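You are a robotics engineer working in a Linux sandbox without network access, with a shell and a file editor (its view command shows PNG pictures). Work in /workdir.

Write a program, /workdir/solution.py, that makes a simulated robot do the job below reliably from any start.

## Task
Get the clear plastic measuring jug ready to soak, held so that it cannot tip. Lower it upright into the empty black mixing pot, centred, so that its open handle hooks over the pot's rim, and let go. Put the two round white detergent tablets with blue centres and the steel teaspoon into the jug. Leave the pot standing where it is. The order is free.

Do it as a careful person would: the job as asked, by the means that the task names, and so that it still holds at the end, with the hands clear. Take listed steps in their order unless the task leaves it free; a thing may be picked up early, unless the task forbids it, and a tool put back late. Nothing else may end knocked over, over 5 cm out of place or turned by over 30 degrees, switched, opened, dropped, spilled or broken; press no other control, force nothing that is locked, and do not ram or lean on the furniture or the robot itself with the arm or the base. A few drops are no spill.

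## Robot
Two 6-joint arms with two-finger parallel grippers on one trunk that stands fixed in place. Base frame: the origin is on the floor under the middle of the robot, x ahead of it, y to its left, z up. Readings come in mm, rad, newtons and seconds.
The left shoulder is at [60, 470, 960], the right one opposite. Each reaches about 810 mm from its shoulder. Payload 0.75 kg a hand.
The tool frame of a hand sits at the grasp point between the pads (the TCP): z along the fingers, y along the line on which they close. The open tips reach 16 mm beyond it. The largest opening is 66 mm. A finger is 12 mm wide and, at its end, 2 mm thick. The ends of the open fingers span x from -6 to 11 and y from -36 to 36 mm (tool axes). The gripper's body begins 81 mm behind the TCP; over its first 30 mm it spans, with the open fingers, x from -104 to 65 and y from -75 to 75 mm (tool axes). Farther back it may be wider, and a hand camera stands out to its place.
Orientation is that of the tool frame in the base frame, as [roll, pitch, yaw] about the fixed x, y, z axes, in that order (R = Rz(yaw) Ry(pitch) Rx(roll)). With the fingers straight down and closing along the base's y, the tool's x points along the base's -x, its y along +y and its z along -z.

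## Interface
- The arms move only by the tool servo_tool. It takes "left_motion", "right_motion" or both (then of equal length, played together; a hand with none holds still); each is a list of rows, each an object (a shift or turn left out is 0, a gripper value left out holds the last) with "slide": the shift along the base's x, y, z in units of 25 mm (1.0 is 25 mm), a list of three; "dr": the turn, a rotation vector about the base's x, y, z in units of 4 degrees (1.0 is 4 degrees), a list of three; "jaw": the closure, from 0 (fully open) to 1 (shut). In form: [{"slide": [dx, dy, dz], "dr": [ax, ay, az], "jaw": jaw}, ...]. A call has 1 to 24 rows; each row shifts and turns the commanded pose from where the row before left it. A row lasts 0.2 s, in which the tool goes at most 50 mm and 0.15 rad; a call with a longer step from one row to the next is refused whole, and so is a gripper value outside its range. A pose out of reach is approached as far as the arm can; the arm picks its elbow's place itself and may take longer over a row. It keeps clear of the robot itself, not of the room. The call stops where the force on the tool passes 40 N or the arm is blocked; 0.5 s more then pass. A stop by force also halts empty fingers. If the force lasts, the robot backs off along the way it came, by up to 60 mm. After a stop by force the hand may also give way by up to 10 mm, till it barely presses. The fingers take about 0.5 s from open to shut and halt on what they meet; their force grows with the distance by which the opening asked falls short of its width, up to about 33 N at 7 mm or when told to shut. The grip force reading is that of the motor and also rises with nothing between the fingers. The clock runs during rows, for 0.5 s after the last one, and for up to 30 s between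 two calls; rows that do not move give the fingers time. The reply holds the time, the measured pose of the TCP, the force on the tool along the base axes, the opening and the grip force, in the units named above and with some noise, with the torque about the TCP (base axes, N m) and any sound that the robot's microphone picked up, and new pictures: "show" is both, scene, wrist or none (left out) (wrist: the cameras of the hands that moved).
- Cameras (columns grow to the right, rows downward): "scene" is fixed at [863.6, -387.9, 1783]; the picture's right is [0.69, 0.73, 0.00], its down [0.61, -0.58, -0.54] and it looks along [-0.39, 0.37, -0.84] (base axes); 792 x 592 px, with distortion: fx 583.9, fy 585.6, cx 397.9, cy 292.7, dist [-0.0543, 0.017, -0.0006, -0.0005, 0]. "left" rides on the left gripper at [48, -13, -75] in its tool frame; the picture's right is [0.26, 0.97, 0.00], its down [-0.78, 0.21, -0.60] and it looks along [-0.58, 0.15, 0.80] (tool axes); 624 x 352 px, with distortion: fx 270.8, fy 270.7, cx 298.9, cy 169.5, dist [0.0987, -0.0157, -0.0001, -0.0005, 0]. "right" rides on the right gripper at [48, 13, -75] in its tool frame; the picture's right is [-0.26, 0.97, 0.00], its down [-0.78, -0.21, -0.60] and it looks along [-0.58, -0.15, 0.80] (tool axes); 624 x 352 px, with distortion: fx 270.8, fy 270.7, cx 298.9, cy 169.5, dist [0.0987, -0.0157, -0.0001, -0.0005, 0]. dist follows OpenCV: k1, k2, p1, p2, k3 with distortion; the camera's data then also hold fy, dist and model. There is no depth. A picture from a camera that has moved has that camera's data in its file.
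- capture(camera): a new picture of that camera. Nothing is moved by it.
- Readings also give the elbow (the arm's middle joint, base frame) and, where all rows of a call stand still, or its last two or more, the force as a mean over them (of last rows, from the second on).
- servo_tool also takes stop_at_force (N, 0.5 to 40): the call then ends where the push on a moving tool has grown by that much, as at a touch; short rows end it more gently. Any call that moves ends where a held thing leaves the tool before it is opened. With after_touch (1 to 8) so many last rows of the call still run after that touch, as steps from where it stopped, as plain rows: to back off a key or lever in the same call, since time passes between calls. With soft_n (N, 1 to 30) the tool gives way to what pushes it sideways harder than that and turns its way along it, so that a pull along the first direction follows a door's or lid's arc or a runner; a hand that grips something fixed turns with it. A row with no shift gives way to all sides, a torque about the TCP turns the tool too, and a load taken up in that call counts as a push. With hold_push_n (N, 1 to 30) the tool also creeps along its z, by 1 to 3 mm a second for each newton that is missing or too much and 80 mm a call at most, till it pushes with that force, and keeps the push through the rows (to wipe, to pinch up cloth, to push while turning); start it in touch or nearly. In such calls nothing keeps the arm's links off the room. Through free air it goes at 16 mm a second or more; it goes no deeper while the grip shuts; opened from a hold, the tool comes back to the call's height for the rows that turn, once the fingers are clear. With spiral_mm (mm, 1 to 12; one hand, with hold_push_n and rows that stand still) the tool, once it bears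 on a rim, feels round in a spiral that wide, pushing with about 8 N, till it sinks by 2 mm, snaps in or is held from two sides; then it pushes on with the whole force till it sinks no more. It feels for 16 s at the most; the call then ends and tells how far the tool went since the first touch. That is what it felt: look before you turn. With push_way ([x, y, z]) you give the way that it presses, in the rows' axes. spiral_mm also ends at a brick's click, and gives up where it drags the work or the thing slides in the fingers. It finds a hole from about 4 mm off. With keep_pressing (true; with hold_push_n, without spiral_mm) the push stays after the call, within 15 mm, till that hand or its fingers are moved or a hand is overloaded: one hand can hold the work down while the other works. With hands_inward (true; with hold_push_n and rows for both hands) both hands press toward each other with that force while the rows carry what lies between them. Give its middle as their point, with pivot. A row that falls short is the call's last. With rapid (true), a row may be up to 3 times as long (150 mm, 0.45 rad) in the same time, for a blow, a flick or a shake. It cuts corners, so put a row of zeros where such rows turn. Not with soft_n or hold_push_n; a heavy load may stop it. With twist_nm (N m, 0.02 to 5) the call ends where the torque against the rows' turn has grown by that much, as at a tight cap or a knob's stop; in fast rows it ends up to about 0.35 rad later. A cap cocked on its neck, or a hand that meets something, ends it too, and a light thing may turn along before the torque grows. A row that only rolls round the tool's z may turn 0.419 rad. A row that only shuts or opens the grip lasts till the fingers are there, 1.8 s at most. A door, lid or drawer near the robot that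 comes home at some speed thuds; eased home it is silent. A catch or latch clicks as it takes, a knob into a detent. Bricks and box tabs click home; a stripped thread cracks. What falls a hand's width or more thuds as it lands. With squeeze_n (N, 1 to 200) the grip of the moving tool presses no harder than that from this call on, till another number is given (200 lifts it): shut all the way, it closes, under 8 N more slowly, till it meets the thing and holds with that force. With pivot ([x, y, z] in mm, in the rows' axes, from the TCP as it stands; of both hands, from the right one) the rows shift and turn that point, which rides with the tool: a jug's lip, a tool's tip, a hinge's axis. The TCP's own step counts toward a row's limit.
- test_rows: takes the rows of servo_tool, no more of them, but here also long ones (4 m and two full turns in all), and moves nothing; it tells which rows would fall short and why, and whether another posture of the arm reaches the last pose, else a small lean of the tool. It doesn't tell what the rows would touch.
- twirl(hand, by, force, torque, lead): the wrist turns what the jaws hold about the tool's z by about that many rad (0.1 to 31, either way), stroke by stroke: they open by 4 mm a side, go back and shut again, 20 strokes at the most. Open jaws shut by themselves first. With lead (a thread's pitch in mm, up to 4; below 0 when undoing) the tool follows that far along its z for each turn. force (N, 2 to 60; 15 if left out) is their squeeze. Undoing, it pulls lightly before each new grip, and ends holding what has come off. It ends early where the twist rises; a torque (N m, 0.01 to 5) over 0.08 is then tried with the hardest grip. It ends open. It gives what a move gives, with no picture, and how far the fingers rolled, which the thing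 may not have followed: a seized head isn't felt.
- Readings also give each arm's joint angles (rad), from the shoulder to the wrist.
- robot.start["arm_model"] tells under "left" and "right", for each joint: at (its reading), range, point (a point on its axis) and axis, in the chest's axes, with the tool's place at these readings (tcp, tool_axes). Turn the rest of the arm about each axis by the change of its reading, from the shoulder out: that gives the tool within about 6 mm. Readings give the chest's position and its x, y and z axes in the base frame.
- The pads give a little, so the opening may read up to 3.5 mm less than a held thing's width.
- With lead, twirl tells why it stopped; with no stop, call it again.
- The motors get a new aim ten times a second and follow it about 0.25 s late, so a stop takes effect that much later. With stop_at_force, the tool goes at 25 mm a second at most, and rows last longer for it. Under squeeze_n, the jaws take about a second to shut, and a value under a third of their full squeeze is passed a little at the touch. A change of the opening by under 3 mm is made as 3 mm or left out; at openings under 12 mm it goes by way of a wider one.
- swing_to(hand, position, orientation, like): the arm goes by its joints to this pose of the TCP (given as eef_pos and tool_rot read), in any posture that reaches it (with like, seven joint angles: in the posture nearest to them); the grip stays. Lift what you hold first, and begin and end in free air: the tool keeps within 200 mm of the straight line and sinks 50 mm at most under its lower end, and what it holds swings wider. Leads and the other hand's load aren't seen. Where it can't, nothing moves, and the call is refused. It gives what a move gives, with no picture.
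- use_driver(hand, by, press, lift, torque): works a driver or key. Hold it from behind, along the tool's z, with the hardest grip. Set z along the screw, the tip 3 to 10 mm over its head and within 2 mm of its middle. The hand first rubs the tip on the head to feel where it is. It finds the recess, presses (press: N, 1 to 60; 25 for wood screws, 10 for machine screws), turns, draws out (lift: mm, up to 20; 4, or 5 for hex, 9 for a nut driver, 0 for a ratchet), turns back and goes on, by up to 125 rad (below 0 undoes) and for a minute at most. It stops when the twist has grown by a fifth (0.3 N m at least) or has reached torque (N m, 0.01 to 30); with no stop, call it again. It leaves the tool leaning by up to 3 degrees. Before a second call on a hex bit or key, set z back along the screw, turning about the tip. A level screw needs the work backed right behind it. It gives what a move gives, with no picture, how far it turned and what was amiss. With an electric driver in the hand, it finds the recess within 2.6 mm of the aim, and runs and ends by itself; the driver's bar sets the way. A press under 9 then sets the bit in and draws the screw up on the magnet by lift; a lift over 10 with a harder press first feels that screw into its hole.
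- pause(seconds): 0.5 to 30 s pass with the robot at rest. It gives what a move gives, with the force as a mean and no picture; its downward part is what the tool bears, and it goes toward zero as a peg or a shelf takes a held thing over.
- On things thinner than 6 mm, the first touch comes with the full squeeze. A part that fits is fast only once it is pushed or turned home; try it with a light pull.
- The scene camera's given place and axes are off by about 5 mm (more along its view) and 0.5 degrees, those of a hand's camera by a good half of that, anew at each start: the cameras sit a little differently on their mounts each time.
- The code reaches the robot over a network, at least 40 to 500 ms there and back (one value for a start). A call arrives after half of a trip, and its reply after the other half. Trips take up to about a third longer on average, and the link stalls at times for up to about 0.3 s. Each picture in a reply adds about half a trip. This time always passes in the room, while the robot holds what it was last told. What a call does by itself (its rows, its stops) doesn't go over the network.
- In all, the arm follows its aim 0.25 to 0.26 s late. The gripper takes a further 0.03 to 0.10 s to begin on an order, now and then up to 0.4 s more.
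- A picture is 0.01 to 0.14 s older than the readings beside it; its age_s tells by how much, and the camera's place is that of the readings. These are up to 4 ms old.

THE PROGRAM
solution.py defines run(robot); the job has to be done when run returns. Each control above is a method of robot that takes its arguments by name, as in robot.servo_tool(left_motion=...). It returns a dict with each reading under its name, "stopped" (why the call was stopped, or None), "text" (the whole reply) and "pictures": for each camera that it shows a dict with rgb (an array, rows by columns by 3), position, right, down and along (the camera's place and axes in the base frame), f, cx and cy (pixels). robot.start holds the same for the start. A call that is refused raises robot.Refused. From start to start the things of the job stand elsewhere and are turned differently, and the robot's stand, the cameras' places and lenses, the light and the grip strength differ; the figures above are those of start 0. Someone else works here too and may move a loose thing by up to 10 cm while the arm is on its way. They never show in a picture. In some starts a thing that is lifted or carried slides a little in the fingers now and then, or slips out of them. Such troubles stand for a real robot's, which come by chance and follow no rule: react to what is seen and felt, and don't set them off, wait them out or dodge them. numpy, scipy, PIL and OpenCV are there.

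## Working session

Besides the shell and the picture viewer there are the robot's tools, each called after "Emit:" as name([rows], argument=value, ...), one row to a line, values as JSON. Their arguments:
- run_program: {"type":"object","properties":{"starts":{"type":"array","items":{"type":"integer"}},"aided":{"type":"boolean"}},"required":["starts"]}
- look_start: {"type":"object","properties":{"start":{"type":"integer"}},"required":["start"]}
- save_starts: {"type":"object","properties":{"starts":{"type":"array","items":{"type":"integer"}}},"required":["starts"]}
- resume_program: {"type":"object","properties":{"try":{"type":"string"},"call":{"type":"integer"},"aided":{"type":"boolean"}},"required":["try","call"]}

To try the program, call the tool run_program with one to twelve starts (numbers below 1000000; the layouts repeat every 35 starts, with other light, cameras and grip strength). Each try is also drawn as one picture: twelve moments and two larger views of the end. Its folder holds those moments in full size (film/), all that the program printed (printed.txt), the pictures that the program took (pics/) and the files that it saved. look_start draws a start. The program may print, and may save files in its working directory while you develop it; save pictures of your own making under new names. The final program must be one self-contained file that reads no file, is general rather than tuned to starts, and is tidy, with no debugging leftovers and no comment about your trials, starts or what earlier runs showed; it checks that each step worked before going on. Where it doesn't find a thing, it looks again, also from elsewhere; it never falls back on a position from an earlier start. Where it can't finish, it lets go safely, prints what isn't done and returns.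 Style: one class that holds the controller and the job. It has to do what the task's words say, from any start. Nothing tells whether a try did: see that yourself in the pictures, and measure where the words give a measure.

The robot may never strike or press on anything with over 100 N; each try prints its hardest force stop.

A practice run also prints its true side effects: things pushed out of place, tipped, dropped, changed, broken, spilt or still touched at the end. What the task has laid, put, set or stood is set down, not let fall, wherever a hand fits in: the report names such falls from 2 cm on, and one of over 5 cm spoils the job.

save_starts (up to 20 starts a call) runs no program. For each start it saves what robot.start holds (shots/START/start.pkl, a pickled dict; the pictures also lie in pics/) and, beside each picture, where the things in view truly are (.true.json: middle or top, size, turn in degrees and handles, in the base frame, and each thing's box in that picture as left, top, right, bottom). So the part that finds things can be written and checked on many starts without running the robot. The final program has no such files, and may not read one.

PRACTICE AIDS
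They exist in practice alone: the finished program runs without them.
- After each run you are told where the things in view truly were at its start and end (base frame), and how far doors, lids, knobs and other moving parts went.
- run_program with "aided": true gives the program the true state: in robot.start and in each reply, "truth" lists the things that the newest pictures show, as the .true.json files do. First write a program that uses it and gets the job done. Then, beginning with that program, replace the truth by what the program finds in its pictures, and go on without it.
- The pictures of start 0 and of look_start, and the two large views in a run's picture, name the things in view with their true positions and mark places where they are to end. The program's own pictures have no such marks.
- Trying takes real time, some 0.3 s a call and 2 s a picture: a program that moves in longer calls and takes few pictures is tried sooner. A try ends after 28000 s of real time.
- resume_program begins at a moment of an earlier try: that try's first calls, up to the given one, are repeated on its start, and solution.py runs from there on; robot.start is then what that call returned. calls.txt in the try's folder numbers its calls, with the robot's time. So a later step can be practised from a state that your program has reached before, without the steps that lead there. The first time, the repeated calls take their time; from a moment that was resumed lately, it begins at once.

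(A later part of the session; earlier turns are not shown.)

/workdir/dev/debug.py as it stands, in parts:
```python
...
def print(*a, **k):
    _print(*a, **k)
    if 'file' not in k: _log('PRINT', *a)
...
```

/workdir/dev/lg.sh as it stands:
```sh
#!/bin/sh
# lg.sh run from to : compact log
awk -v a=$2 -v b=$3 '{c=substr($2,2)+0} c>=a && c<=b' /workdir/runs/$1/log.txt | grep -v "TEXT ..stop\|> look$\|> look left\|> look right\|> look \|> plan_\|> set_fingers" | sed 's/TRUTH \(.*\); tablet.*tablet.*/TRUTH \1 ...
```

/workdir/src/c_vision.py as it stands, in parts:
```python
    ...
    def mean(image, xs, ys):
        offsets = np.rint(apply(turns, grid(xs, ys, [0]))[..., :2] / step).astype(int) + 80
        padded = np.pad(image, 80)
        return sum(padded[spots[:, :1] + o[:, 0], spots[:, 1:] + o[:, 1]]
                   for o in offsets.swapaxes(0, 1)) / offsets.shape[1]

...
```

View /tmp/a.jpg

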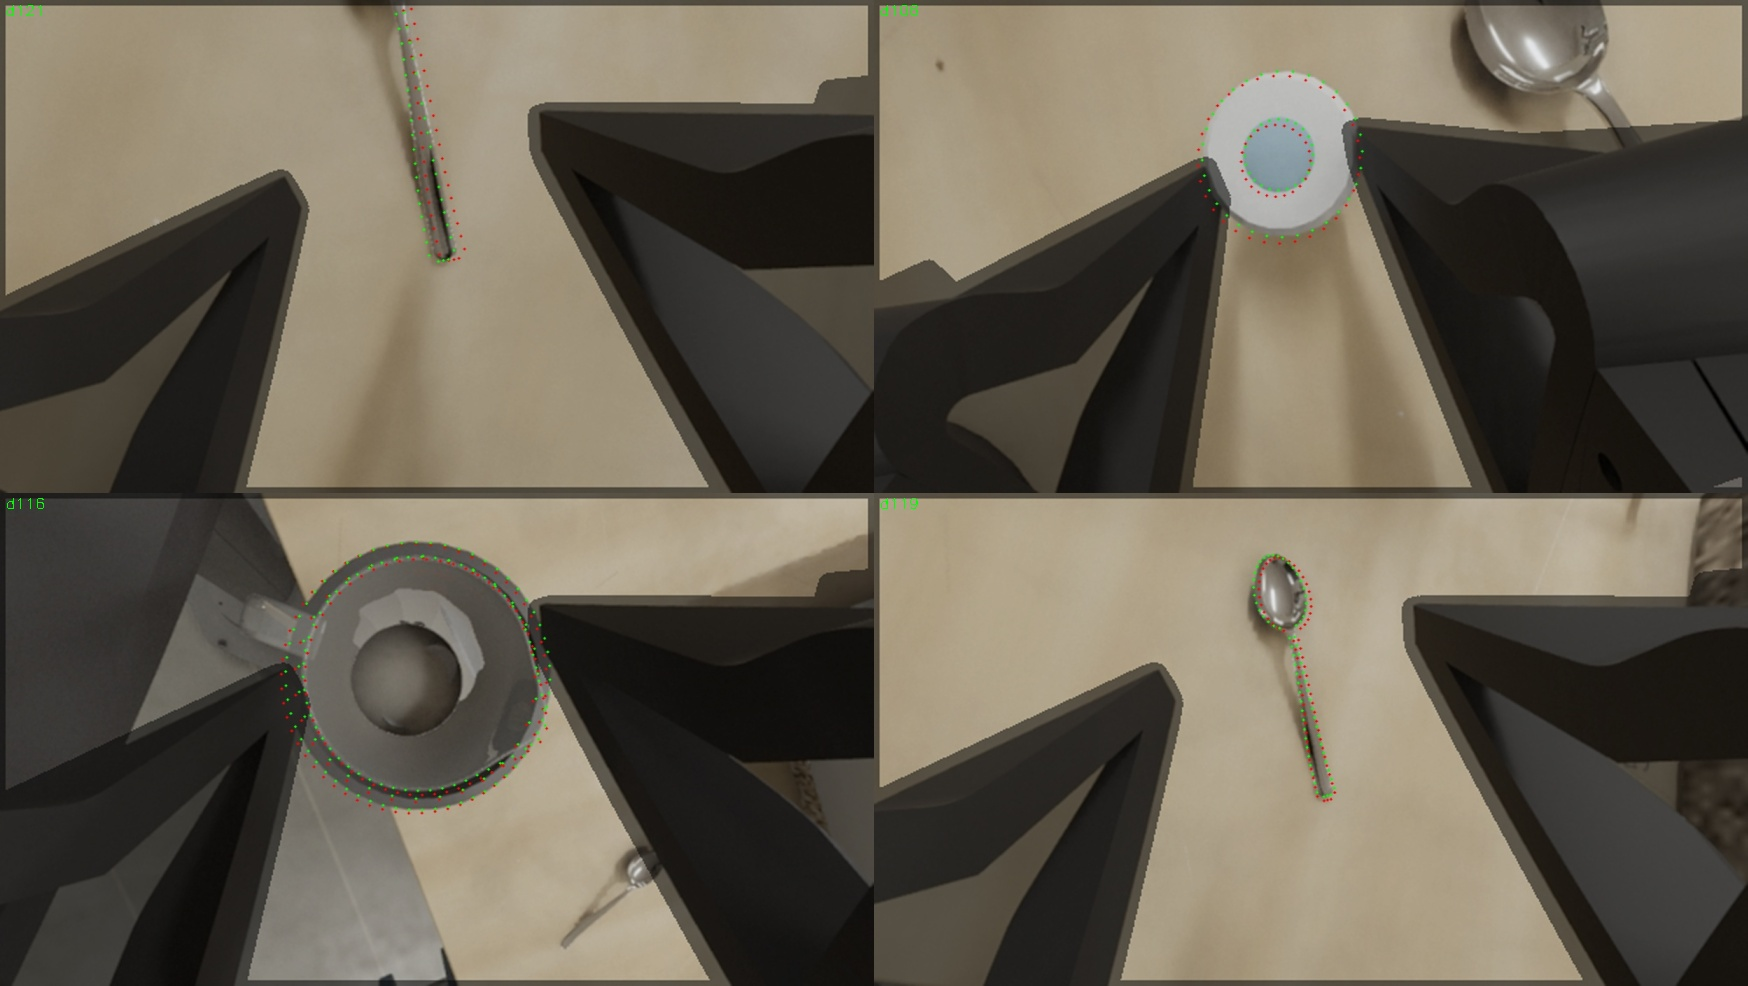

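```bash
cd /workdir; for r in runs/01[5-8]_*; do grep -A4 "> look_at_load" $r/log.txt | grep "track" | sed "s|^|$r |; s/  */ /g; s/\[[^]]*|[^]]*\]//" | cut -c6-120; done | head -90
```

```text
016_start12 124.7 c70 track tablet d070 q=0.80  moved [ 0.3 -0.5 -0.6] [ 0.5 0. -0. ]
016_start12 136.6 c73 track tablet d073 q=0.78  moved [-0.7 0.5 0.6] [ 0.1 -0.3 -0.2]
016_start12 136.6 c73 track o146 d073 q=0.65  moved [-2. 4.8 -1.8] [ 0.8 -0.2 -0. ]
016_start12 177.4 c95 track tablet d095 q=0.77  moved [-0.5 0.4 0.8] [-1.8 -0.9 0. ]
016_start12 185.9 c98 track tablet d098 q=0.79  moved [-1.3 0.7 1. ] [1.9 3.1 0.2]
016_start12 185.9 c98 track o146 d098 q=0.55  moved [-4.9 4.6 -3.1] [ 0.4 -0. -0. ]
016_start12 249.0 c140 track spoon d140 q=0.33  moved [-0.2 -1.2 -0.4] [ 0.3 0.3 -1.6]
016_start12 259.8 c143 track spoon d143 q=0.49  moved [-0.2 1.3 1.2] [ 1.1 -7.2 -0.2]
016_start12 259.8 c143 track o146 d143 q=0.00  moved [0. 0. 0.] [-0. -0. -0.]
016_start19 436.1 c229 track tablet d229 q=0.84  moved [ 0.7 -1.5 -2.9] [-1. 0.2 0. ]
016_start19 447.5 c232 track tablet d232 q=0.82  moved [ 1. 0.1 -0.3] [ 0.1 -0.6 -1.3]
016_start19 447.5 c232 track o146 d232 q=0.62  moved [-1.1 1.6 -5.2] [0.2 0.1 0. ]
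016_start19 486.6 c257 track tablet d257 q=0.80  moved [6.5 6.2 3.4] [ 0.9 -1.3 -0.1]
016_start19 498.9 c260 track tablet d260 q=0.79  moved [-0.1 -0. -0.7] [-0.1 0.2 0.3]
016_start19 498.9 c260 track o146 d260 q=0.66  moved [ 0.4 -1.2 -4.6] [ 0.4 -0.1 -0. ]
016_start19 553.0 c299 track spoon d299 q=0.50  moved [-0.1 -0.3 -0.6] [-0.8 -0.7 -2.3]
016_start19 563.9 c302 track spoon d302 q=0.46  moved [ 1.6 0.5 -0.2] [ 2.7 -0.7 -0.8]
016_start19 563.9 c302 track o146 d302 q=0.40  moved [-1.8 1.6 -1.8] [-0. 0.2 0. ]
016_start5 107.2 c70 track tablet d070 q=0.83  moved [ 0.8 -0.3 2.2] [-0.4 0.2 0. ]
016_start5 119.4 c73 track tablet d073 q=0.79  moved [-0.3 0. 0.4] [-0.1 -0.5 -0.1]
016_start5 119.4 c73 track o146 d073 q=0.60  moved [2.5 1.4 2.4] [0.1 0. 0. ]
016_start5 153.5 c93 track tablet d093 q=0.84  moved [1.3 1.4 1.3] [ 0.6 -0.8 0. ]
016_start5 163.6 c96 track tablet d096 q=0.80  moved [-0.3 -0.1 0.2] [-0.1 0. -0. ]
016_start5 163.6 c96 track o146 d096 q=0.58  moved [2. 1.9 2.7] [-0.2 0. -0. ]
016_start5 206.6 c129 track spoon d129 q=0.28  moved [-0.3 0.6 0.4] [-1.1 0.2 -0.5]
016_start5 221.2 c133 track spoon d133 q=0.20  moved [-0.3 -0.2 0.1] [-0.5 1. -0.3]
016_start5 221.2 c133 track o146 d133 q=0.64  moved [-3. -3.4 -2.5] [-1. 0.9 0. ]
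016_start8 352.3 c194 track tablet d194 q=0.82  moved [1.9 1.5 4.9] [ 0.5 -0.9 0. ]
016_start8 360.6 c197 track tablet d197 q=0.76  moved [-0.4 -0.4 -0. ] [-0.2 0.6 0.2]
016_start8 360.6 c197 track o146 d197 q=0.70  moved [-2.8 1. 2.9] [ 0.1 0.3 -0. ]
016_start8 402.6 c219 track tablet d219 q=0.83  moved [ 0.1 0.4 -1.4] [ 0.7 -0.7 -0. ]
016_start8 409.1 c221 track tablet d221 q=0.81  moved [ 0. -0.1 -0.1] [-0.2 0. 0. ]
016_start8 409.1 c221 track o146 d221 q=0.71  moved [-1.4 -1.4 -1.1] [ 0.1 0.1 -0. ]
016_start8 465.2 c264 track spoon d264 q=0.31  moved [ 0.6 -1.7 1.6] [ 3.8 1.9 -0.1]
016_start8 483.1 c268 track spoon d268 q=0.36  moved [-0.9 -0.7 -0.3] [-0.5 -0.4 1.8]
016_start8 483.1 c268 track o146 d268 q=0.79  moved [0.7 3.1 0.7] [ 0.3 0.2 -0. ]
018_start11 137.2 c84 track tablet d084 q=0.83  moved [-0.7 0.3 0.5] [-0.5 -0.1 0. ]
018_start11 143.4 c86 track tablet d086 q=0.80  moved [-0.2 -0.3 0.2] [-0.5 0.1 -0.1]
018_start11 143.4 c86 track o146 d086 q=0.56  moved [ 2.7 -3.6 -4.8] [-0.3 -0.1 0. ]
018_start11 178.2 c106 track tablet d106 q=0.83  moved [ 1.3 -0. -1. ] [-1.8 0.8 0. ]
018_start11 263.1 c153 track spoon d153 q=0.46  moved [-0.2 0.8 -1.3] [0.6 1.7 4.6]
018_start11 277.0 c157 track spoon d157 q=0.46  moved [-0.5 0.7 -0.6] [-2.1 -3.4 -0.2]
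018_start11 277.0 c157 track o146 d157 q=0.75  moved [ 2.5 -0.8 0.9] [-0.2 -0.1 -0. ]
018_start19 117.3 c71 track tablet d071 q=0.82  moved [-0.2 0.3 -3.2] [1.1 0.7 0.1]
018_start19 123.6 c73 track tablet d073 q=0.81  moved [-0.3 0. -0.1] [0.1 0.4 0. ]
018_start19 123.6 c73 track o146 d073 q=0.62  moved [-1.1 -4.8 -0.8] [-0.1 0.9 0. ]
018_start19 162.0 c96 track tablet d096 q=0.83  moved [-0.1 0.4 -0.1] [ 1.6 -0.9 -0.1]
018_start19 168.4 c98 track tablet d098 q=0.81  moved [-0.2 -0.2 0.1] [-0.2 0.4 0.1]
018_start19 168.4 c98 track o146 d098 q=0.61  moved [ 7.9 -3.1 4.9] [-0.2 -0.1 -0. ]
018_start19 212.2 c132 track spoon d132 q=0.29  moved [2.1 0.8 0.6] [ 0.1 0.5 -1.4]
018_start19 223.4 c135 track spoon d135 q=0.31  moved [ 0.4 -0.5 0.4] [-2.1 -1.8 1.1]
018_start19 223.4 c135 track o146 d135 q=0.12  moved [-2.1 -1.2 -2.2] [-0. -0. 0.]
018_start22 115.5 c66 track tablet d066 q=0.82  moved [-0.2 -0.1 -0.2] [ 0.9 0.5 -0. ]
018_start22 125.2 c69 track tablet d069 q=0.79  moved [-0.3 -0.4 0.3] [-0.2 0. 0. ]
018_start22 125.2 c69 track o146 d069 q=0.63  moved [ 1.4 -2.3 0.1] [ 0.1 0.4 -0. ]
018_start22 190.0 c102 track tablet d102 q=0.83  moved [1.2 1. 1.3] [ 1. -0.7 -0. ]
018_start22 196.9 c104 track tablet d104 q=0.81  moved [ 0.1 -0.1 -0. ] [-0.5 0.1 0. ]
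018_start22 196.9 c104 track o146 d104 q=0.78  moved [-0.7 -3.2 0.9] [0.1 0.8 0. ]
018_start22 243.5 c136 track spoon d136 q=0.37  moved [-2. 2. -1.2] [0.1 1.7 0.4]
018_start22 254.2 c139 track spoon d139 q=0.45  moved [1.6 0.5 2.3] [ 0.3 -0.8 -2.1]
018_start22 254.2 c139 track o146 d139 q=0.07  moved [-1.1 -0.8 -0.7] [-0. 0.2 -0. ]
018_start30 113.7 c64 track tablet d064 q=0.84  moved [1.1 0.9 2.2] [ 1.4 0.3 -0. ]
018_start30 122.1 c67 track tablet d067 q=0.77  moved [-0.1 0.3 -0.2] [-0.1 0.6 0.3]
018_start30 122.1 c67 track o146 d067 q=0.57  moved [-3.9 -9.9 -4.5] [-0.3 0.7 -0. ]
018_start30 160.3 c87 track tablet d087 q=0.83  moved [1.8 0.8 1.1] [ 0.8 -1.2 -0. ]
018_start30 175.6 c91 track tablet d091 q=0.77  moved [ 0.7 -0.2 1.9] [ 1.7 -2.1 -1.2]
018_start30 175.6 c91 track o146 d091 q=0.61  moved [ 1.6 -6.5 -4.3] [-0.5 0.5 0. ]
018_start30 218.2 c122 track spoon d122 q=0.28  moved [0.8 0.3 0.3] [-2.8 1.7 2.5]
018_start30 227.6 c125 track spoon d125 q=0.29  moved [ 1.8 -0.1 -0.1] [ 1.1 -0. 3.7]
018_start30 227.6 c125 track o146 d125 q=0.00  moved [0. 0. 0.] [-0. -0. -0.]
018_start33 117.4 c74 track tablet d074 q=0.82  moved [-0.2 -1.1 -2.1] [ 0.8 0. -0. ]
018_start33 123.4 c76 track tablet d076 q=0.72  moved [-0.1 -0.2 0.1] [ 0.1 -0.1 -0. ]
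018_start33 123.4 c76 track o146 d076 q=0.70  moved [ 4.7 0.2 -3.1] [ 0.6 -0.2 -0. ]
018_start33 158.1 c96 track tablet d096 q=0.82  moved [0.7 1. 0.6] [ 1.2 -1.1 -0. ]
018_start33 164.3 c98 track tablet d098 q=0.76  moved [ 0. 0. -0.4] [-0.6 0.3 -0. ]
018_start33 164.3 c98 track o146 d098 q=0.75  moved [ 7.3 0.2 -3.8] [ 0.3 -0.6 0. ]
018_start33 257.4 c155 track spoon d155 q=0.61  moved [ 0.1 -0.4 -1.5] [-1.9 -1.2 3.9]
018_start33 269.1 c158 track spoon d158 q=0.61  moved [-0.3 0.3 -0.3] [-1. -0.5 -0.2]
018_start33 269.1 c158 track o146 d158 q=0.19  moved [ 0.9 -2.2 -3.2] [-0.1 -0.1 -0. ]
018_start8 120.7 c69 track tablet d069 q=0.83  moved [0.3 0.7 0.8] [ 0.3 -0.2 0. ]
018_start8 128.1 c71 track tablet d071 q=0.79  moved [ 0. 0.2 -0.1] [0.2 0.2 0.1]
018_start8 128.1 c71 track o146 d071 q=0.74  moved [-0.6 2.1 0.8] [ 0.1 0.4 -0. ]
018_start8 169.2 c94 track tablet d094 q=0.75  moved [-0.4 -0.1 -0. ] [ 1.2 -0.9 -0. ]
018_start8 175.6 c96 track tablet d096 q=0.81  moved [ 0. 0. -0.3] [-0.4 0.7 0.1]
018_start8 175.6 c96 track o146 d096 q=0.77  moved [-2.4 -1. 1.3] [ 0.1 0.4 -0. ]
018_start8 228.5 c130 track spoon d130 q=0.27  moved [-0.1 -0.1 -0.1] [-0.6 -0.8 0.7]
018_start8 237.5 c133 track spoon d133 q=0.37  moved [ 0.2 -0.6 -0.8] [-3.7 -3.9 4.8]
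018_start8 237.5 c133 track o146 d133 q=0.02  moved [1.8 1.3 2.7] [ 0. -0. 0.]
```

```bash
cd /workdir; grep "TRUTH" runs/018_start19/log.txt | sed 's/  */ /g; s/TRUTH//; s/{.tilt.: \([0-9]*\)}/t\1/g' | awk '{k=$0; sub(/^ *[0-9.]+ c[0-9]+/,"",k); match(k,/pot [^;]*/); p=substr(k,RSTART,RLENGTH); match(k,/jug [^;]*/); j=substr(k,RSTART,RLENGTH); if (p j != last) print $1,$2,j,p; last=p j}' | head -60
```

```text
4.2 c2 jug [566. 136. 932.] yaw -61.0 t0 pot [426. -36. 927.] yaw -132.0 t0
34.5 c17 jug [ 412. -58. 1089.] yaw -96.0 t6 pot [426. -36. 927.] yaw -132.0 t0
42.3 c24 jug [ 427. -58. 1087.] yaw -96.0 t3 pot [426. -36. 927.] yaw -132.0 t0
42.3 c25 jug [ 427. -58. 1088.] yaw -96.0 t3 pot [426. -36. 927.] yaw -132.0 t0
48.0 c29 jug [ 425. -56. 1077.] yaw -97.0 t2 pot [426. -36. 927.] yaw -132.0 t0
52.7 c32 jug [ 428. -53. 1042.] yaw -96.0 t1 pot [426. -36. 927.] yaw -132.0 t0
52.7 c33 jug [ 427. -53. 1042.] yaw -96.0 t1 pot [426. -36. 927.] yaw -132.0 t0
57.3 c35 jug [ 423. -54. 1005.] yaw -96.0 t2 pot [426. -36. 927.] yaw -132.0 t0
63.1 c40 jug [423. -55. 976.] yaw -96.0 t2 pot [426. -36. 927.] yaw -132.0 t0
63.1 c41 jug [423. -56. 976.] yaw -96.0 t2 pot [426. -36. 927.] yaw -132.0 t0
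85.2 c55 jug [429. -57. 964.] yaw -97.0 t5 pot [428. -38. 927.] yaw -133.0 t0
139.0 c81 jug [429. -56. 963.] yaw -98.0 t5 pot [428. -37. 927.] yaw -133.0 t0
183.7 c107 jug [430. -56. 963.] yaw -98.0 t6 pot [428. -37. 927.] yaw -133.0 t0
304.3 c177 jug [420. -50. 970.] yaw -92.0 t2 pot [422. -33. 927.] yaw -126.0 t0
304.3 c178 jug [420. -50. 971.] yaw -92.0 t2 pot [422. -33. 927.] yaw -126.0 t0
308.8 c181 jug [418. -71. 991.] yaw -92.0 t2 pot [419. -50. 927.] yaw -125.0 t0
312.4 c184 jug [418. -71. 976.] yaw -92.0 t1 pot [419. -51. 927.] yaw -125.0 t0
330.6 c196 jug [419. -74. 952.] yaw -96.0 t2 pot [418. -56. 927.] yaw -124.0 t0
```

```bash
cd /workdir; dev/lg.sh 018_start19 38 57 150; echo ......; dev/lg.sh 018_start19 140 200 150 | grep -v TRUTH
```

```text
 63.1 c39 at [-1.3 0.2 -0.6] [-0. 0.3 -0.3]  F [-15.2 15.8 -6.9] w 6.2
 63.1 c39 > jug_from_pot [-2.4 -4.2 43.1 | -0.3 -0.1 -97.3] 4
 63.1 c40 TRUTH jug [423. -55. 976.] yaw -96.0 {'tilt': 2}; pot [426. -36. 927.] yaw -132.0 {'tilt': 0}
 63.1 c40 track pot d040 q=0.70 [429.7 -33.1 859.3 | -0.3 -0.3 0.0] moved [-0. -0.4 -0.6] [-0. -0. 0.]
 63.1 c41 TRUTH jug [423. -56. 976.] yaw -96.0 {'tilt': 2}; pot [426. -36. 927.] yaw -132.0 {'tilt': 0}
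 63.1 c41 track pot d041 q=0.73 [431.6 -15.6 886.7 | 5.0 -0.0 0.0] moved [ 0.1 0.2 -0.1] [ 0. -0. 0.]
 63.1 c41 track o90 d040 q=0.64 [-2.4 -4.8 43.7 | -0.5 -0.1 -97.6] moved [-0. -0.6 0.6] [-0.1 0.2 -0.3]
 63.1 c41 track o90 d040 q=0.64 [-2.4 -11.5 41.6 | 0.3 -1.7 -96.6] moved [-0. -7.3 -1.5] [-1.7 -0.4 0.8]
 63.1 c41 => jug in pot [-2.4 -4.8 43.7 | -0.5 -0.1 -97.6]
 63.1 c41 > glide left [367.1 -37.0 1033.7 | -166.1 -46.3 -110.2] 7 2
 66.8 c42 at [ 1.3 -0.6 0.6] [-0.2 -0. 0.1]  F [ 2.7 -3.8 5.7] w 6.2
 66.8 c42 > feel_down left [367.1 -37.0 1033.7 | -166.1 -46.3 -110.2] -3 -14.0 2.5
 73.5 c50 at [-0.5 0.5 -9.7] [ 0.1 -0.4 -0.3]  F [ 2.8 -4. 5.1] w 5.5
 73.5 c50 > let_go left
 74.7 c51 width 20.7 grip 0.1
 74.7 c51 > rise left 50
 76.6 c52 > survey {}
 76.6 c52 > travel left [299.9 470.0 1160.1 | 180.0 0.0 180.0]
 80.8 c53 at [-3. -3.6 5.6] [-1.6 -2. -1.7]  F [11.5 -1.3 9.9] w 20.7
 80.8 c53 > travel right [299.9 -470.0 1160.1 | 180.0 0.0 180.0]
 85.2 c54 at [-2.1 -2.2 2.3] [ 0.4 -1.5 1. ]  F [10.2 1.4 7.9] w 66.0
 85.2 c55 TRUTH jug [429. -57. 964.] yaw -97.0 {'tilt': 5}; pot [428. -38. 927.] yaw -133.0 {'tilt': 0}
 85.2 c55 track o86 d055 q=0.60 [435.9 -40.9 889.8 | 4.3 -0.4 -96.4] moved [ 4.7 -2.6 2.7] [-0.8 -4.3 -0.4]
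 85.2 c55 track o88 d055 q=0.63 [441.3 -41.4 891.2 | 6.4 -0.7 -97.1] moved [10.1 -3.1 1.1] [-1.5 -6.3 -1.1]
 85.2 c55 track o92 d055 q=0.47 [447.6 -30.9 897.9 | -5.3 -5.5 35.8] moved [ 12.8 1.1 -17.2] [-1.1 -7.5 -0.5]
 85.2 c55 track o98 d055 q=0.35 [436.9 -24.9 953.2 | -4.1 -2.3 107.9] moved [6.6 5.7 8.1] [ 3.4 -3.2 -0.1]
 85.2 c55 pot [431.6 -34.4 860.1 | 0.0 0.0 0.0]
 85.2 c55 jug [435.9 -40.9 889.8 | 4.3 -0.4 -96.4]
 85.2 c55 tablet [552.3 -84.2 860.0 | 0.0 0.0 0.0]
 85.2 c55 tablet [646.7 -93.4 859.8 | 0.0 0.0 0.0]
 85.2 c55 spoon [628.9 -252.9 859.9 | 0.0 0.0 -68.5]
 85.2 c55 seat [4.3 -6.6 29.7 | 4.3 -0.4 -96.4]
 85.2 c55 > look_into_jug right
 85.2 c55 > go_and_look right 200 [297.8 -472.2 1162.4 | 179.6 1.5 -179.0] 
 90.8 c56 width 66.0 grip 0.0
 90.8 c56 > travel right [405.7 -62.9 1145.5 | 157.2 -33.8 116.7]
 94.4 c57 at [-5.1 5.1 -6.4] [-1.2 -0.1 -0.6]  F [-8.9 -9.3 -4.4] w 66.0
......
 232.8 c140 width 16.9 grip 0.2
 232.8 c140 > rise right 46.975244600785345
 234.6 c141 > look_into_jug right
 234.6 c141 > go_and_look right 200 [412.9 -38.1 1092.9 | 179.7 36.0 -129.7] 
 236.1 c142 width 66.0 grip 0.1
 236.1 c142 > travel right [400.7 -58.6 1158.2 | 157.2 -33.8 117.4]
 240.9 c143 at [ 2.7 -0.5 -0.5] [-1.2 -0.8 -1.3]  F [ 2.2 2.7 -5. ] w 66.0
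 240.9 c144 track o146 d144 q=0.76 [410.1 -18.7 873.4 | 3.5 5.4 0.2] moved [-0.4 0.4 -0.1] [-0.1 0.2 0. ]
 240.9 c144 > survey {}
 240.9 c144 > travel right [299.9 -470.0 1160.1 | 180.0 0.0 180.0]
 245.3 c145 at [-0.8 -0.3 5.5] [ 1.5 -0.7 0.4]  F [10.9 1.8 6.9] w 66.0
 245.3 c146 track o86 d146 q=0.46 [429.2 -32.3 891.3 | 0.9 1.2 104.8] moved [-1.5 -2. 4.2] [-1.4 0.6 2.8]
 245.3 c146 track o88 d146 q=0.53 [444.2 -31.1 895.2 | -6.5 2.2 105.7] moved [13.4 -0.8 5.1] [-0.6 -6.9 3.8]
 245.3 c146 track o92 d146 q=0.49 [448.5 -30.1 897.1 | -5.5 -6.1 37.8] moved [ 13.7 1.8 -18. ] [-0.8 -8.2 1.5]
 245.3 c146 track o98 d146 q=0.39 [442.7 -14.2 957.4 | -9.1 -6.3 108.8] moved [12.4 16.2 12.3] [ 8.8 -6.6 0.3]
 245.3 c146 > go_and_look left 400 [299.9 470.0 1160.1 | 180.0 0.0 180.0] 
 249.5 c147 width 66.0 grip 0.1
 249.5 c147 > travel left [424.2 258.5 1112.2 | -166.1 7.9 147.6]
 252.2 c148 at [-1.4 -2.2 -5.7] [-0.4 0.5 -0.3]  F [-15.5 8.4 -10.7] w 66.0
 252.2 c149 track o86 d149 q=0.30 [426.1 -37.4 877.9 | 0.6 -0.3 -114.0] moved [-3.8 0.5 -9.2] [-0.5 -0.4 -0. ]
 252.2 c149 track o88 d149 q=0.30 [429.8 -45.7 881.2 | 3.3 -2.7 -115.6] moved [-0.1 -7.8 -8.9] [-3.9 -1.9 -1.5]
 252.2 c149 track o92 d149 q=0.29 [436.4 -33.2 915.1 | -1.3 3.9 140.5] moved [ 7.8 -1.7 -0. ] [-1.5 -3.8 2.6]
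 252.2 c149 track o98 d149 q=0.21 [434.0 -33.9 946.2 | -2.9 4.0 126.8] moved [ 4.8 -2.9 1.1] [-1.5 -4.7 0.9]
 252.2 c149 > travel left [299.9 470.0 1160.1 | 180.0 0.0 180.0]
 257.3 c150 at [-3.5 -0.3 5.2] [ 0. -0.9 -0.3]  F [12. -1.1 10. ] w 66.0
 257.3 c150 > go_and_look right 400 [299.9 -470.0 1160.1 | 180.0 0.0 180.0] 
 258.4 c151 width 66.0 grip 0.0
 258.4 c151 > travel right [420.4 -263.9 1114.1 | 166.1 7.9 -147.6]
 261.0 c152 at [-1.3 1. -2.8] [ 0.2 0.6 -0.2]  F [-11. -5.5 -7. ] w 66.0
 261.0 c153 track o86 d153 q=0.45 [423.1 -30.4 881.7 | -0.6 -0.4 127.8] moved [-6.1 0.6 -5.4] [ 0.7 -0.3 1.8]
 261.0 c153 track o88 d153 q=0.56 [437.5 -17.0 882.8 | -9.7 -1.9 126.6] moved [ 8.3 14. -7.3] [ 7.3 -6.7 0.4]
 261.0 c153 track o92 d153 q=0.33 [441.5 -27.0 915.4 | -6.6 2.1 125.1] moved [12.3 4. 0.3] [ 2.1 -6.6 -0.8]
 261.0 c153 track o98 d153 q=0.35 [441.2 -34.8 947.8 | 4.0 3.6 -128.4] moved [12.3 2.3 2.7] [ 0.1 -5.4 3.5]
 261.0 c153 > travel right [299.9 -470.0 1160.1 | 180.0 0.0 180.0]
 265.6 c154 at [ 0.3 -1.6 4.6] [-0.1 -0.7 0.1]  F [10.9 0.9 8.1] w 66.0
 265.6 c154 > go_and_look left 400 [299.9 470.0 1160.1 | 180.0 0.0 180.0] 
 266.7 c155 width 66.0 grip 0.1
 266.7 c155 > travel left [346.9 182.4 1125.4 | -156.0 0.0 144.9]
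 269.5 c156 at [ 2.8 -0.8 -5.9] [0.4 0.7 0.6]  F [-14.7 11.1 -10.9] w 66.0
 269.5 c157 track o86 d157 q=0.40 [425.7 -37.4 889.4 | 0.7 1.4 85.4] moved [-6.2 -7.2 2.3] [-1.3 0.8 1.3]
 269.5 c157 track o88 d157 q=0.41 [422.4 -40.3 891.5 | 1.5 3.0 83.9] moved [ -9.6 -10. 1.4] [-2.8 1.8 -0.2]
 269.5 c157 track o92 d157 q=0.42 [432.8 -51.8 906.5 | -3.9 9.8 84.6] moved [ 0.8 -21.6 -8.6] [-10.1 -2.9 0.9]
 269.5 c157 track o98 d157 q=0.30 [432.5 -32.8 943.0 | -1.1 3.7 -174.2] moved [ 5. 1.9 -2.1] [ 1.4 -3.6 -0.2]
 269.5 c157 > travel left [299.9 470.0 1160.1 | 180.0 0.0 180.0]
 274.7 c158 at [-0.9 1. 4.7] [-0.1 -0.6 -0.4]  F [12.5 -1.3 10.5] w 66.0
 274.7 c158 > go_and_look right 400 [299.9 -470.0 1160.1 | 180.0 0.0 180.0] 
 275.7 c159 width 66.0 grip 0.1
 275.7 c159 > travel right [343.8 -188.3 1127.7 | 156.0 0.0 -144.9]
 278.5 c160 at [-1.9 1.3 -4.3] [-0.7 0.7 -0.6]  F [-11.4 -9. -7.7] w 66.0
 278.5 c161 track o86 d161 q=0.55 [420.8 -28.1 881.7 | 1.3 -1.5 95.9] moved [-10.4 2.1 -5.4] [ 1.3 1.5 -0.1]
 278.5 c161 track o88 d161 q=0.57 [403.5 -36.2 890.4 | -5.0 8.1 -16.6] moved [-31.8 -0.7 0.3] [-2.3 9.2 1.7]
 278.5 c161 track o92 d161 q=0.60 [431.6 -29.2 910.0 | 3.5 3.2 -99.0] moved [ 0.8 9. -5.1] [ 2.5 -4.1 2.9]
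 278.5 c161 track o98 d161 q=0.47 [443.2 -34.6 945.7 | -0.1 -0.1 11.8] moved [ 7.7 -1.2 0.6] [-0.1 -0.1 -0.2]
 278.5 c161 pot [431.6 -34.2 860.1 | 0.0 0.0 0.0]
 278.5 c161 jug [431.6 -29.2 910.0 | 3.5 3.2 -99.0]
 278.5 c161 seat [0.0 5.1 49.9 | 3.5 3.2 -99.0]
 278.5 c161 > seat_jug
 278.5 c161 > size_up right jug [21.1 -54.2 143.0 | 175.3 -35.9 -159.2]
 278.5 c161 > go_and_look right 300 [364.9 -47.8 1048.0 | 169.7 -37.5 105.0] 
 282.1 c162 width 66.0 grip 0.0
 282.1 c162 > travel right [387.3 -97.2 1170.9 | 157.2 -33.8 115.6]
 286.4 c163 at [-2.1 3.8 -1.9] [-1. -0.7 -0.3]  F [8.7 4.1 1.3] w 66.0
 286.4 c164 track o92 d164 q=0.70 [423.2 -30.1 902.4 | 1.8 1.6 -97.8] moved [-8.4 -0.9 -7.7] [-1.3 1.9 1.3]
 286.4 c164 > close_in right jug [15.3 -56.1 143.0 | 175.3 -35.9 -165.2] 75 30
 286.4 c164 > travel right [357.6 -86.6 1102.5 | 172.6 -37.0 98.5]
 288.8 c165 at [ 0.2 -1.3 -2.2] [-1. 0.2 -0.3]  F [14.2 11.4 6.2] w 66.0
 288.8 c166 track o92 d166 q=0.71 [430.3 -34.2 902.8 | 2.5 2.6 -99.5] moved [ 7.1 -4.1 0.5] [ 0.9 -0.8 -1.7]
 288.8 c166 > glide right [363.3 -63.8 1066.0 | 171.4 -37.7 97.5] 12 2.5
 292.1 c168 at [-0.4 0.3 0.2] [-0.3 0.1 -0. ]  F [-10.1 -10.9 -5.4] w 66.0
 292.1 c169 track o92 d169 q=0.72 [432.2 -37.0 901.1 | 2.6 2.5 -100.3] moved [ 1.9 -2.9 -1.8] [-0.1 -0.1 -0.8]
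 294.0 c170 width 39.8 grip 0.1
 294.0 c170 > glide right [366.9 -47.0 1040.6 | 171.3 -37.6 96.8] 6 2
 297.1 c172 at [-1.1 -0.3 -0.4] [-0.1 0.2 0.1]  F [ -9.3 -10.6 -4.6] w 39.8
 297.1 c172 > grip right jug [15.8 -57.1 142.7 | 175.6 -35.8 -165.3]
 298.3 c173 width 3.5 grip 26.1
 298.3 c173 > rise right 20
 299.7 c174 > post_watcher left pot 
 300.8 c175 width 66.0 grip 0.2
 300.8 c175 > travel left [286.4 100.1 1096.3 | 180.0 32.0 126.3]
 304.3 c176 at [-0.4 -0.7 -4.2] [ 0.5 0.1 -0.1]  F [ 1.4 -2.1 8. ] w 66.0
 304.3 c176 > lower_jug right pot 
 304.3 c176 > jug_from_pot [-3.3 1.4 65.8 | 2.6 1.8 -100.3] 15
 304.3 c177 track pot d177 q=0.66 [424.9 -28.9 860.6 | -0.1 -0.1 0.0] moved [-6.7 5.3 0.5] [-0.1 -0.1 0. ]
 304.3 c178 track pot d178 q=0.75 [426.6 -38.4 867.6 | 0.4 -2.6 -0.0] moved [-4.9 -4.2 7.5] [ 0.4 -2.6 -0. ]
 304.3 c178 track o94 d177 q=0.48 [2.2 20.2 51.0 | -0.9 2.4 -95.5] moved [ 5.5 18.8 -14.8] [1.1 3.3 4.9]
 304.3 c178 track o94 d177 q=0.48 [2.3 20.3 51.0 | -0.9 2.5 -96.0] moved [ 5.6 18.8 -14.8] [1.2 3.3 4.4]
 304.3 c178 => jug in pot [2.2 20.2 51.0 | -0.9 2.4 -95.5]
 304.3 c178 > glide right [361.2 -65.7 1077.1 | 171.4 -34.3 96.8] 7 2
 308.8 c180 at [-0.6 1.5 -0.7] [0.1 0.2 0.1]  F [ 5.4 7.6 -5.7] w 3.5
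 308.8 c180 > jug_from_pot [-1.6 -1.9 71.0 | -0.3 0.1 -95.4] 4
 308.8 c181 track pot d181 q=0.64 [423.9 -38.7 866.3 | -0.1 -0.1 0.0] moved [-1. -9.8 5.6] [-0.1 -0. 0. ]
 308.8 c182 track pot d182 q=0.73 [422.7 -55.0 867.4 | 0.5 -2.7 -0.0] moved [ -3.9 -16.6 -0.2] [ 0. -0. -0.]
 308.8 c182 track o94 d181 q=0.59 [-1.2 -5.1 59.2 | 0.3 -1.3 -91.9] moved [ 0.4 -3.2 -11.9] [-1.5 -0.5 3.5]
 308.8 c182 track o94 d181 q=0.59 [0.2 -5.9 58.6 | 0.9 -1.4 -92.2] moved [ 1.8 -3.9 -12.4] [-1.6 -1. 3.2]
 308.8 c182 => jug in pot [-1.2 -5.1 59.2 | 0.3 -1.3 -91.9]
 308.8 c182 > glide right [362.3 -66.4 1061.5 | 171.9 -35.8 96.7] 7 2
 312.4 c183 at [ 0.7 -0.1 0.5] [-0.2 0.1 -0.3]  F [13.3 14.6 1.5] w 3.5
 312.4 c183 > jug_from_pot [0.4 -5.1 44.4 | -0.1 -0.3 -92.2] 4
 312.4 c184 track pot d184 q=0.66 [423.5 -41.6 865.5 | -0.2 -0.1 0.0] moved [-0.4 -2.8 -0.8] [-0.1 -0. 0. ]
 312.4 c185 track pot d185 q=0.72 [423.1 -56.6 866.9 | 0.4 -2.7 -0.0] moved [ 0.4 -1.6 -0.5] [-0. -0. -0.]
 312.4 c185 track o90 d184 q=0.54 [-1.0 -0.9 45.3 | -0.4 0.1 -91.8] moved [-1.4 4.2 0.9] [0.4 0.3 0.4]
 312.4 c185 track o90 d184 q=0.54 [-1.1 0.4 45.7 | -0.5 0.2 -91.7] moved [-1.5 5.4 1.3] [0.5 0.4 0.5]
 312.4 c185 => jug in pot [-1.0 -0.9 45.3 | -0.4 0.1 -91.8]
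 312.4 c185 > glide right [362.9 -69.3 1053.2 | 171.5 -35.4 96.7] 7 2
 315.8 c186 at [ 0.5 -1.2 0.5] [ 0.2 -0. -0.2]  F [14.5 12.9 2.4] w 3.5
 315.8 c186 > feel_down right [362.9 -69.3 1053.2 | 171.5 -35.4 96.7] -3 -14.0 2.5
 320.0 c191 at [-0.3 -1.2 -5.9] [-0.1 -0.2 0.1]  F [-4.3 -3.5 -3.2] w 3.5
 320.0 c191 > let_go right
 321.3 c192 width 18.7 grip 0.0
 321.3 c192 > rise right 50
 323.1 c193 > survey {}
 323.1 c193 > travel left [299.9 470.0 1160.1 | 180.0 0.0 180.0]
 326.6 c194 at [-1.8 -1.5 3.1] [-0.2 -0.7 -0.3]  F [ 0.5 -1.7 -9.9] w 66.0
 326.6 c194 > travel right [299.9 -470.0 1160.1 | 180.0 0.0 180.0]
 330.6 c195 at [-1.2 2.7 7.3] [ 2.7 -1. 2. ]  F [10. 1. 7.3] w 18.7
 330.6 c196 track o86 d196 q=0.59 [425.4 -53.6 880.6 | 2.4 0.9 -95.7] moved [ 3.9 2.8 -6.8] [ 0.7 -2.5 0.2]
 330.6 c196 track o88 d196 q=0.59 [428.5 -52.6 881.5 | 3.5 1.0 -96.3] moved [ 7. 3.8 -8.8] [ 0.7 -3.5 -0.3]
 330.6 c196 track o92 d196 q=0.35 [437.6 -41.4 941.9 | -1.2 12.2 -142.9] moved [19. 13.4 26.5] [ 8.2 -9.1 1.2]
 330.6 c196 track o98 d196 q=0.41 [437.3 -29.9 947.8 | -9.9 -6.3 109.0] moved [16.7 18.7 2.4] [ 9.1 -7.4 0.5]
 330.6 c196 pot [421.9 -52.4 860.4 | 0.0 0.0 0.0]
 330.6 c196 jug [425.4 -53.6 880.6 | 2.4 0.9 -95.7]
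 330.6 c196 seat [3.5 -1.2 20.2 | 2.4 0.9 -95.7]
 330.6 c196 PRINT Done: the jug stands in the pot, with both tablets and the teaspoon in it.
 330.6 c196 end; cpu 60.187262126
```

View /workdir/runs/018_start19/film.png

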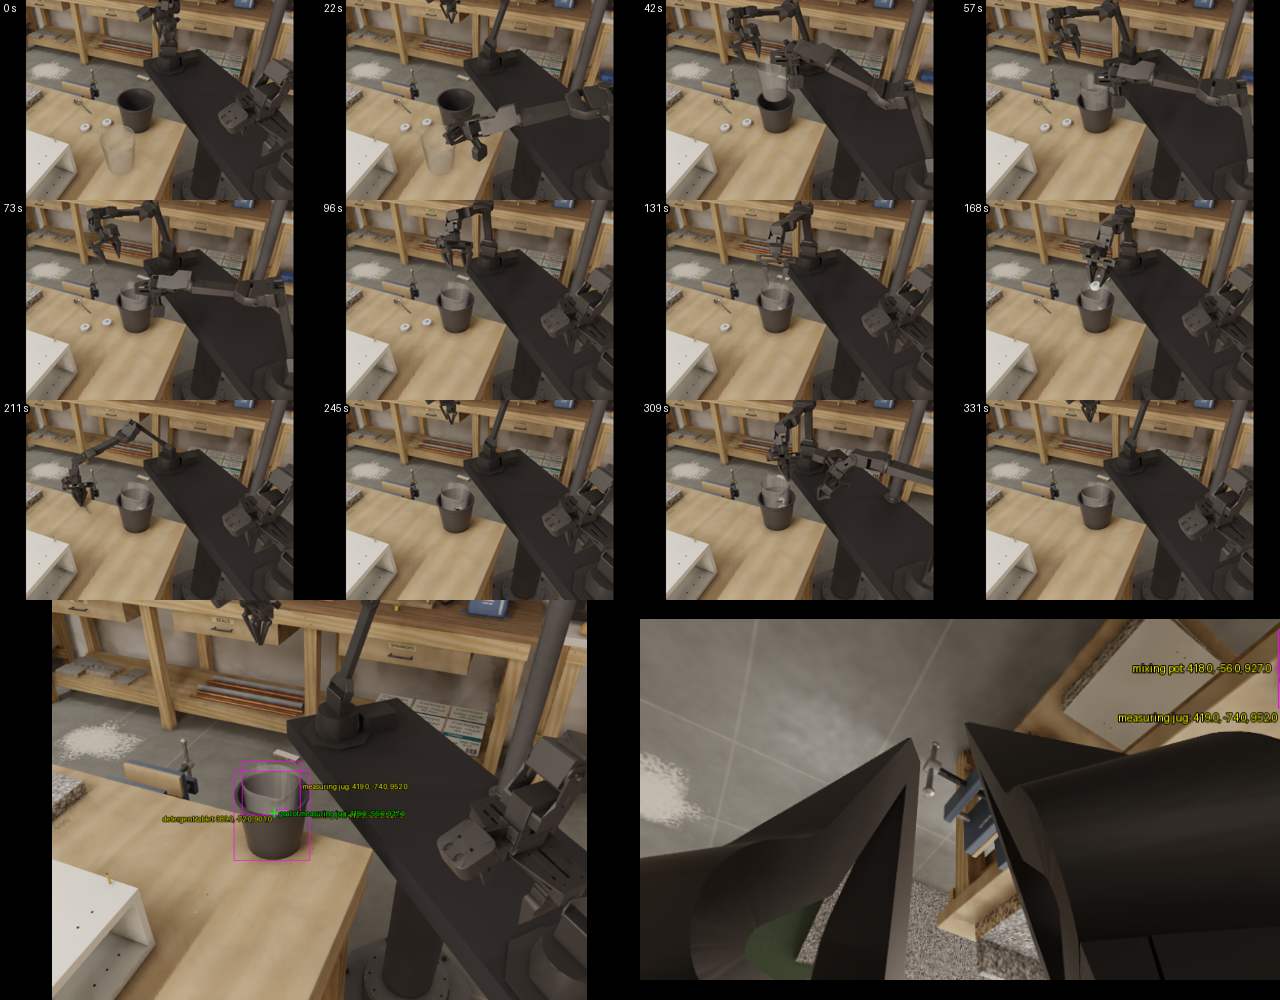

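```bash
cd /workdir; python3 - <<'E'
import cv2,numpy as np
r='runs/018_start19/'
def crop(n,c,s=330):
    im=cv2.imread(r+n); 
    return im
a=cv2.imread(r+'d177.jpg'); b=cv2.imread(r+'d178.jpg'); c=cv2.imread(r+'d146.jpg'); d=cv2.imread(r+'d055.jpg')
print(a.shape,b.shape)
import glob,pickle
def centre(im):
    g=(im[...,1]>200)&(im[...,0]<60)&(im[...,2]<60)
    y,x=np.nonzero(g); return int(x.mean()),int(y.mean())
out=[]
for im,h in ((a,170),(b,260),(c,170),(d,170)):
    x,y=centre(im); p=np.pad(im,((300,300),(300,300),(0,0)))
    out.append(cv2.resize(p[y+300-h:y+300+h,x+300-h:x+300+h],(640,640),interpolation=cv2.INTER_CUBIC))
cv2.imwrite('/tmp/a.jpg',np.vstack([np.hstack(out[:2]),np.hstack(out[2:])]))
E
```

```text
(1184, 1584, 3) (704, 1248, 3)
```

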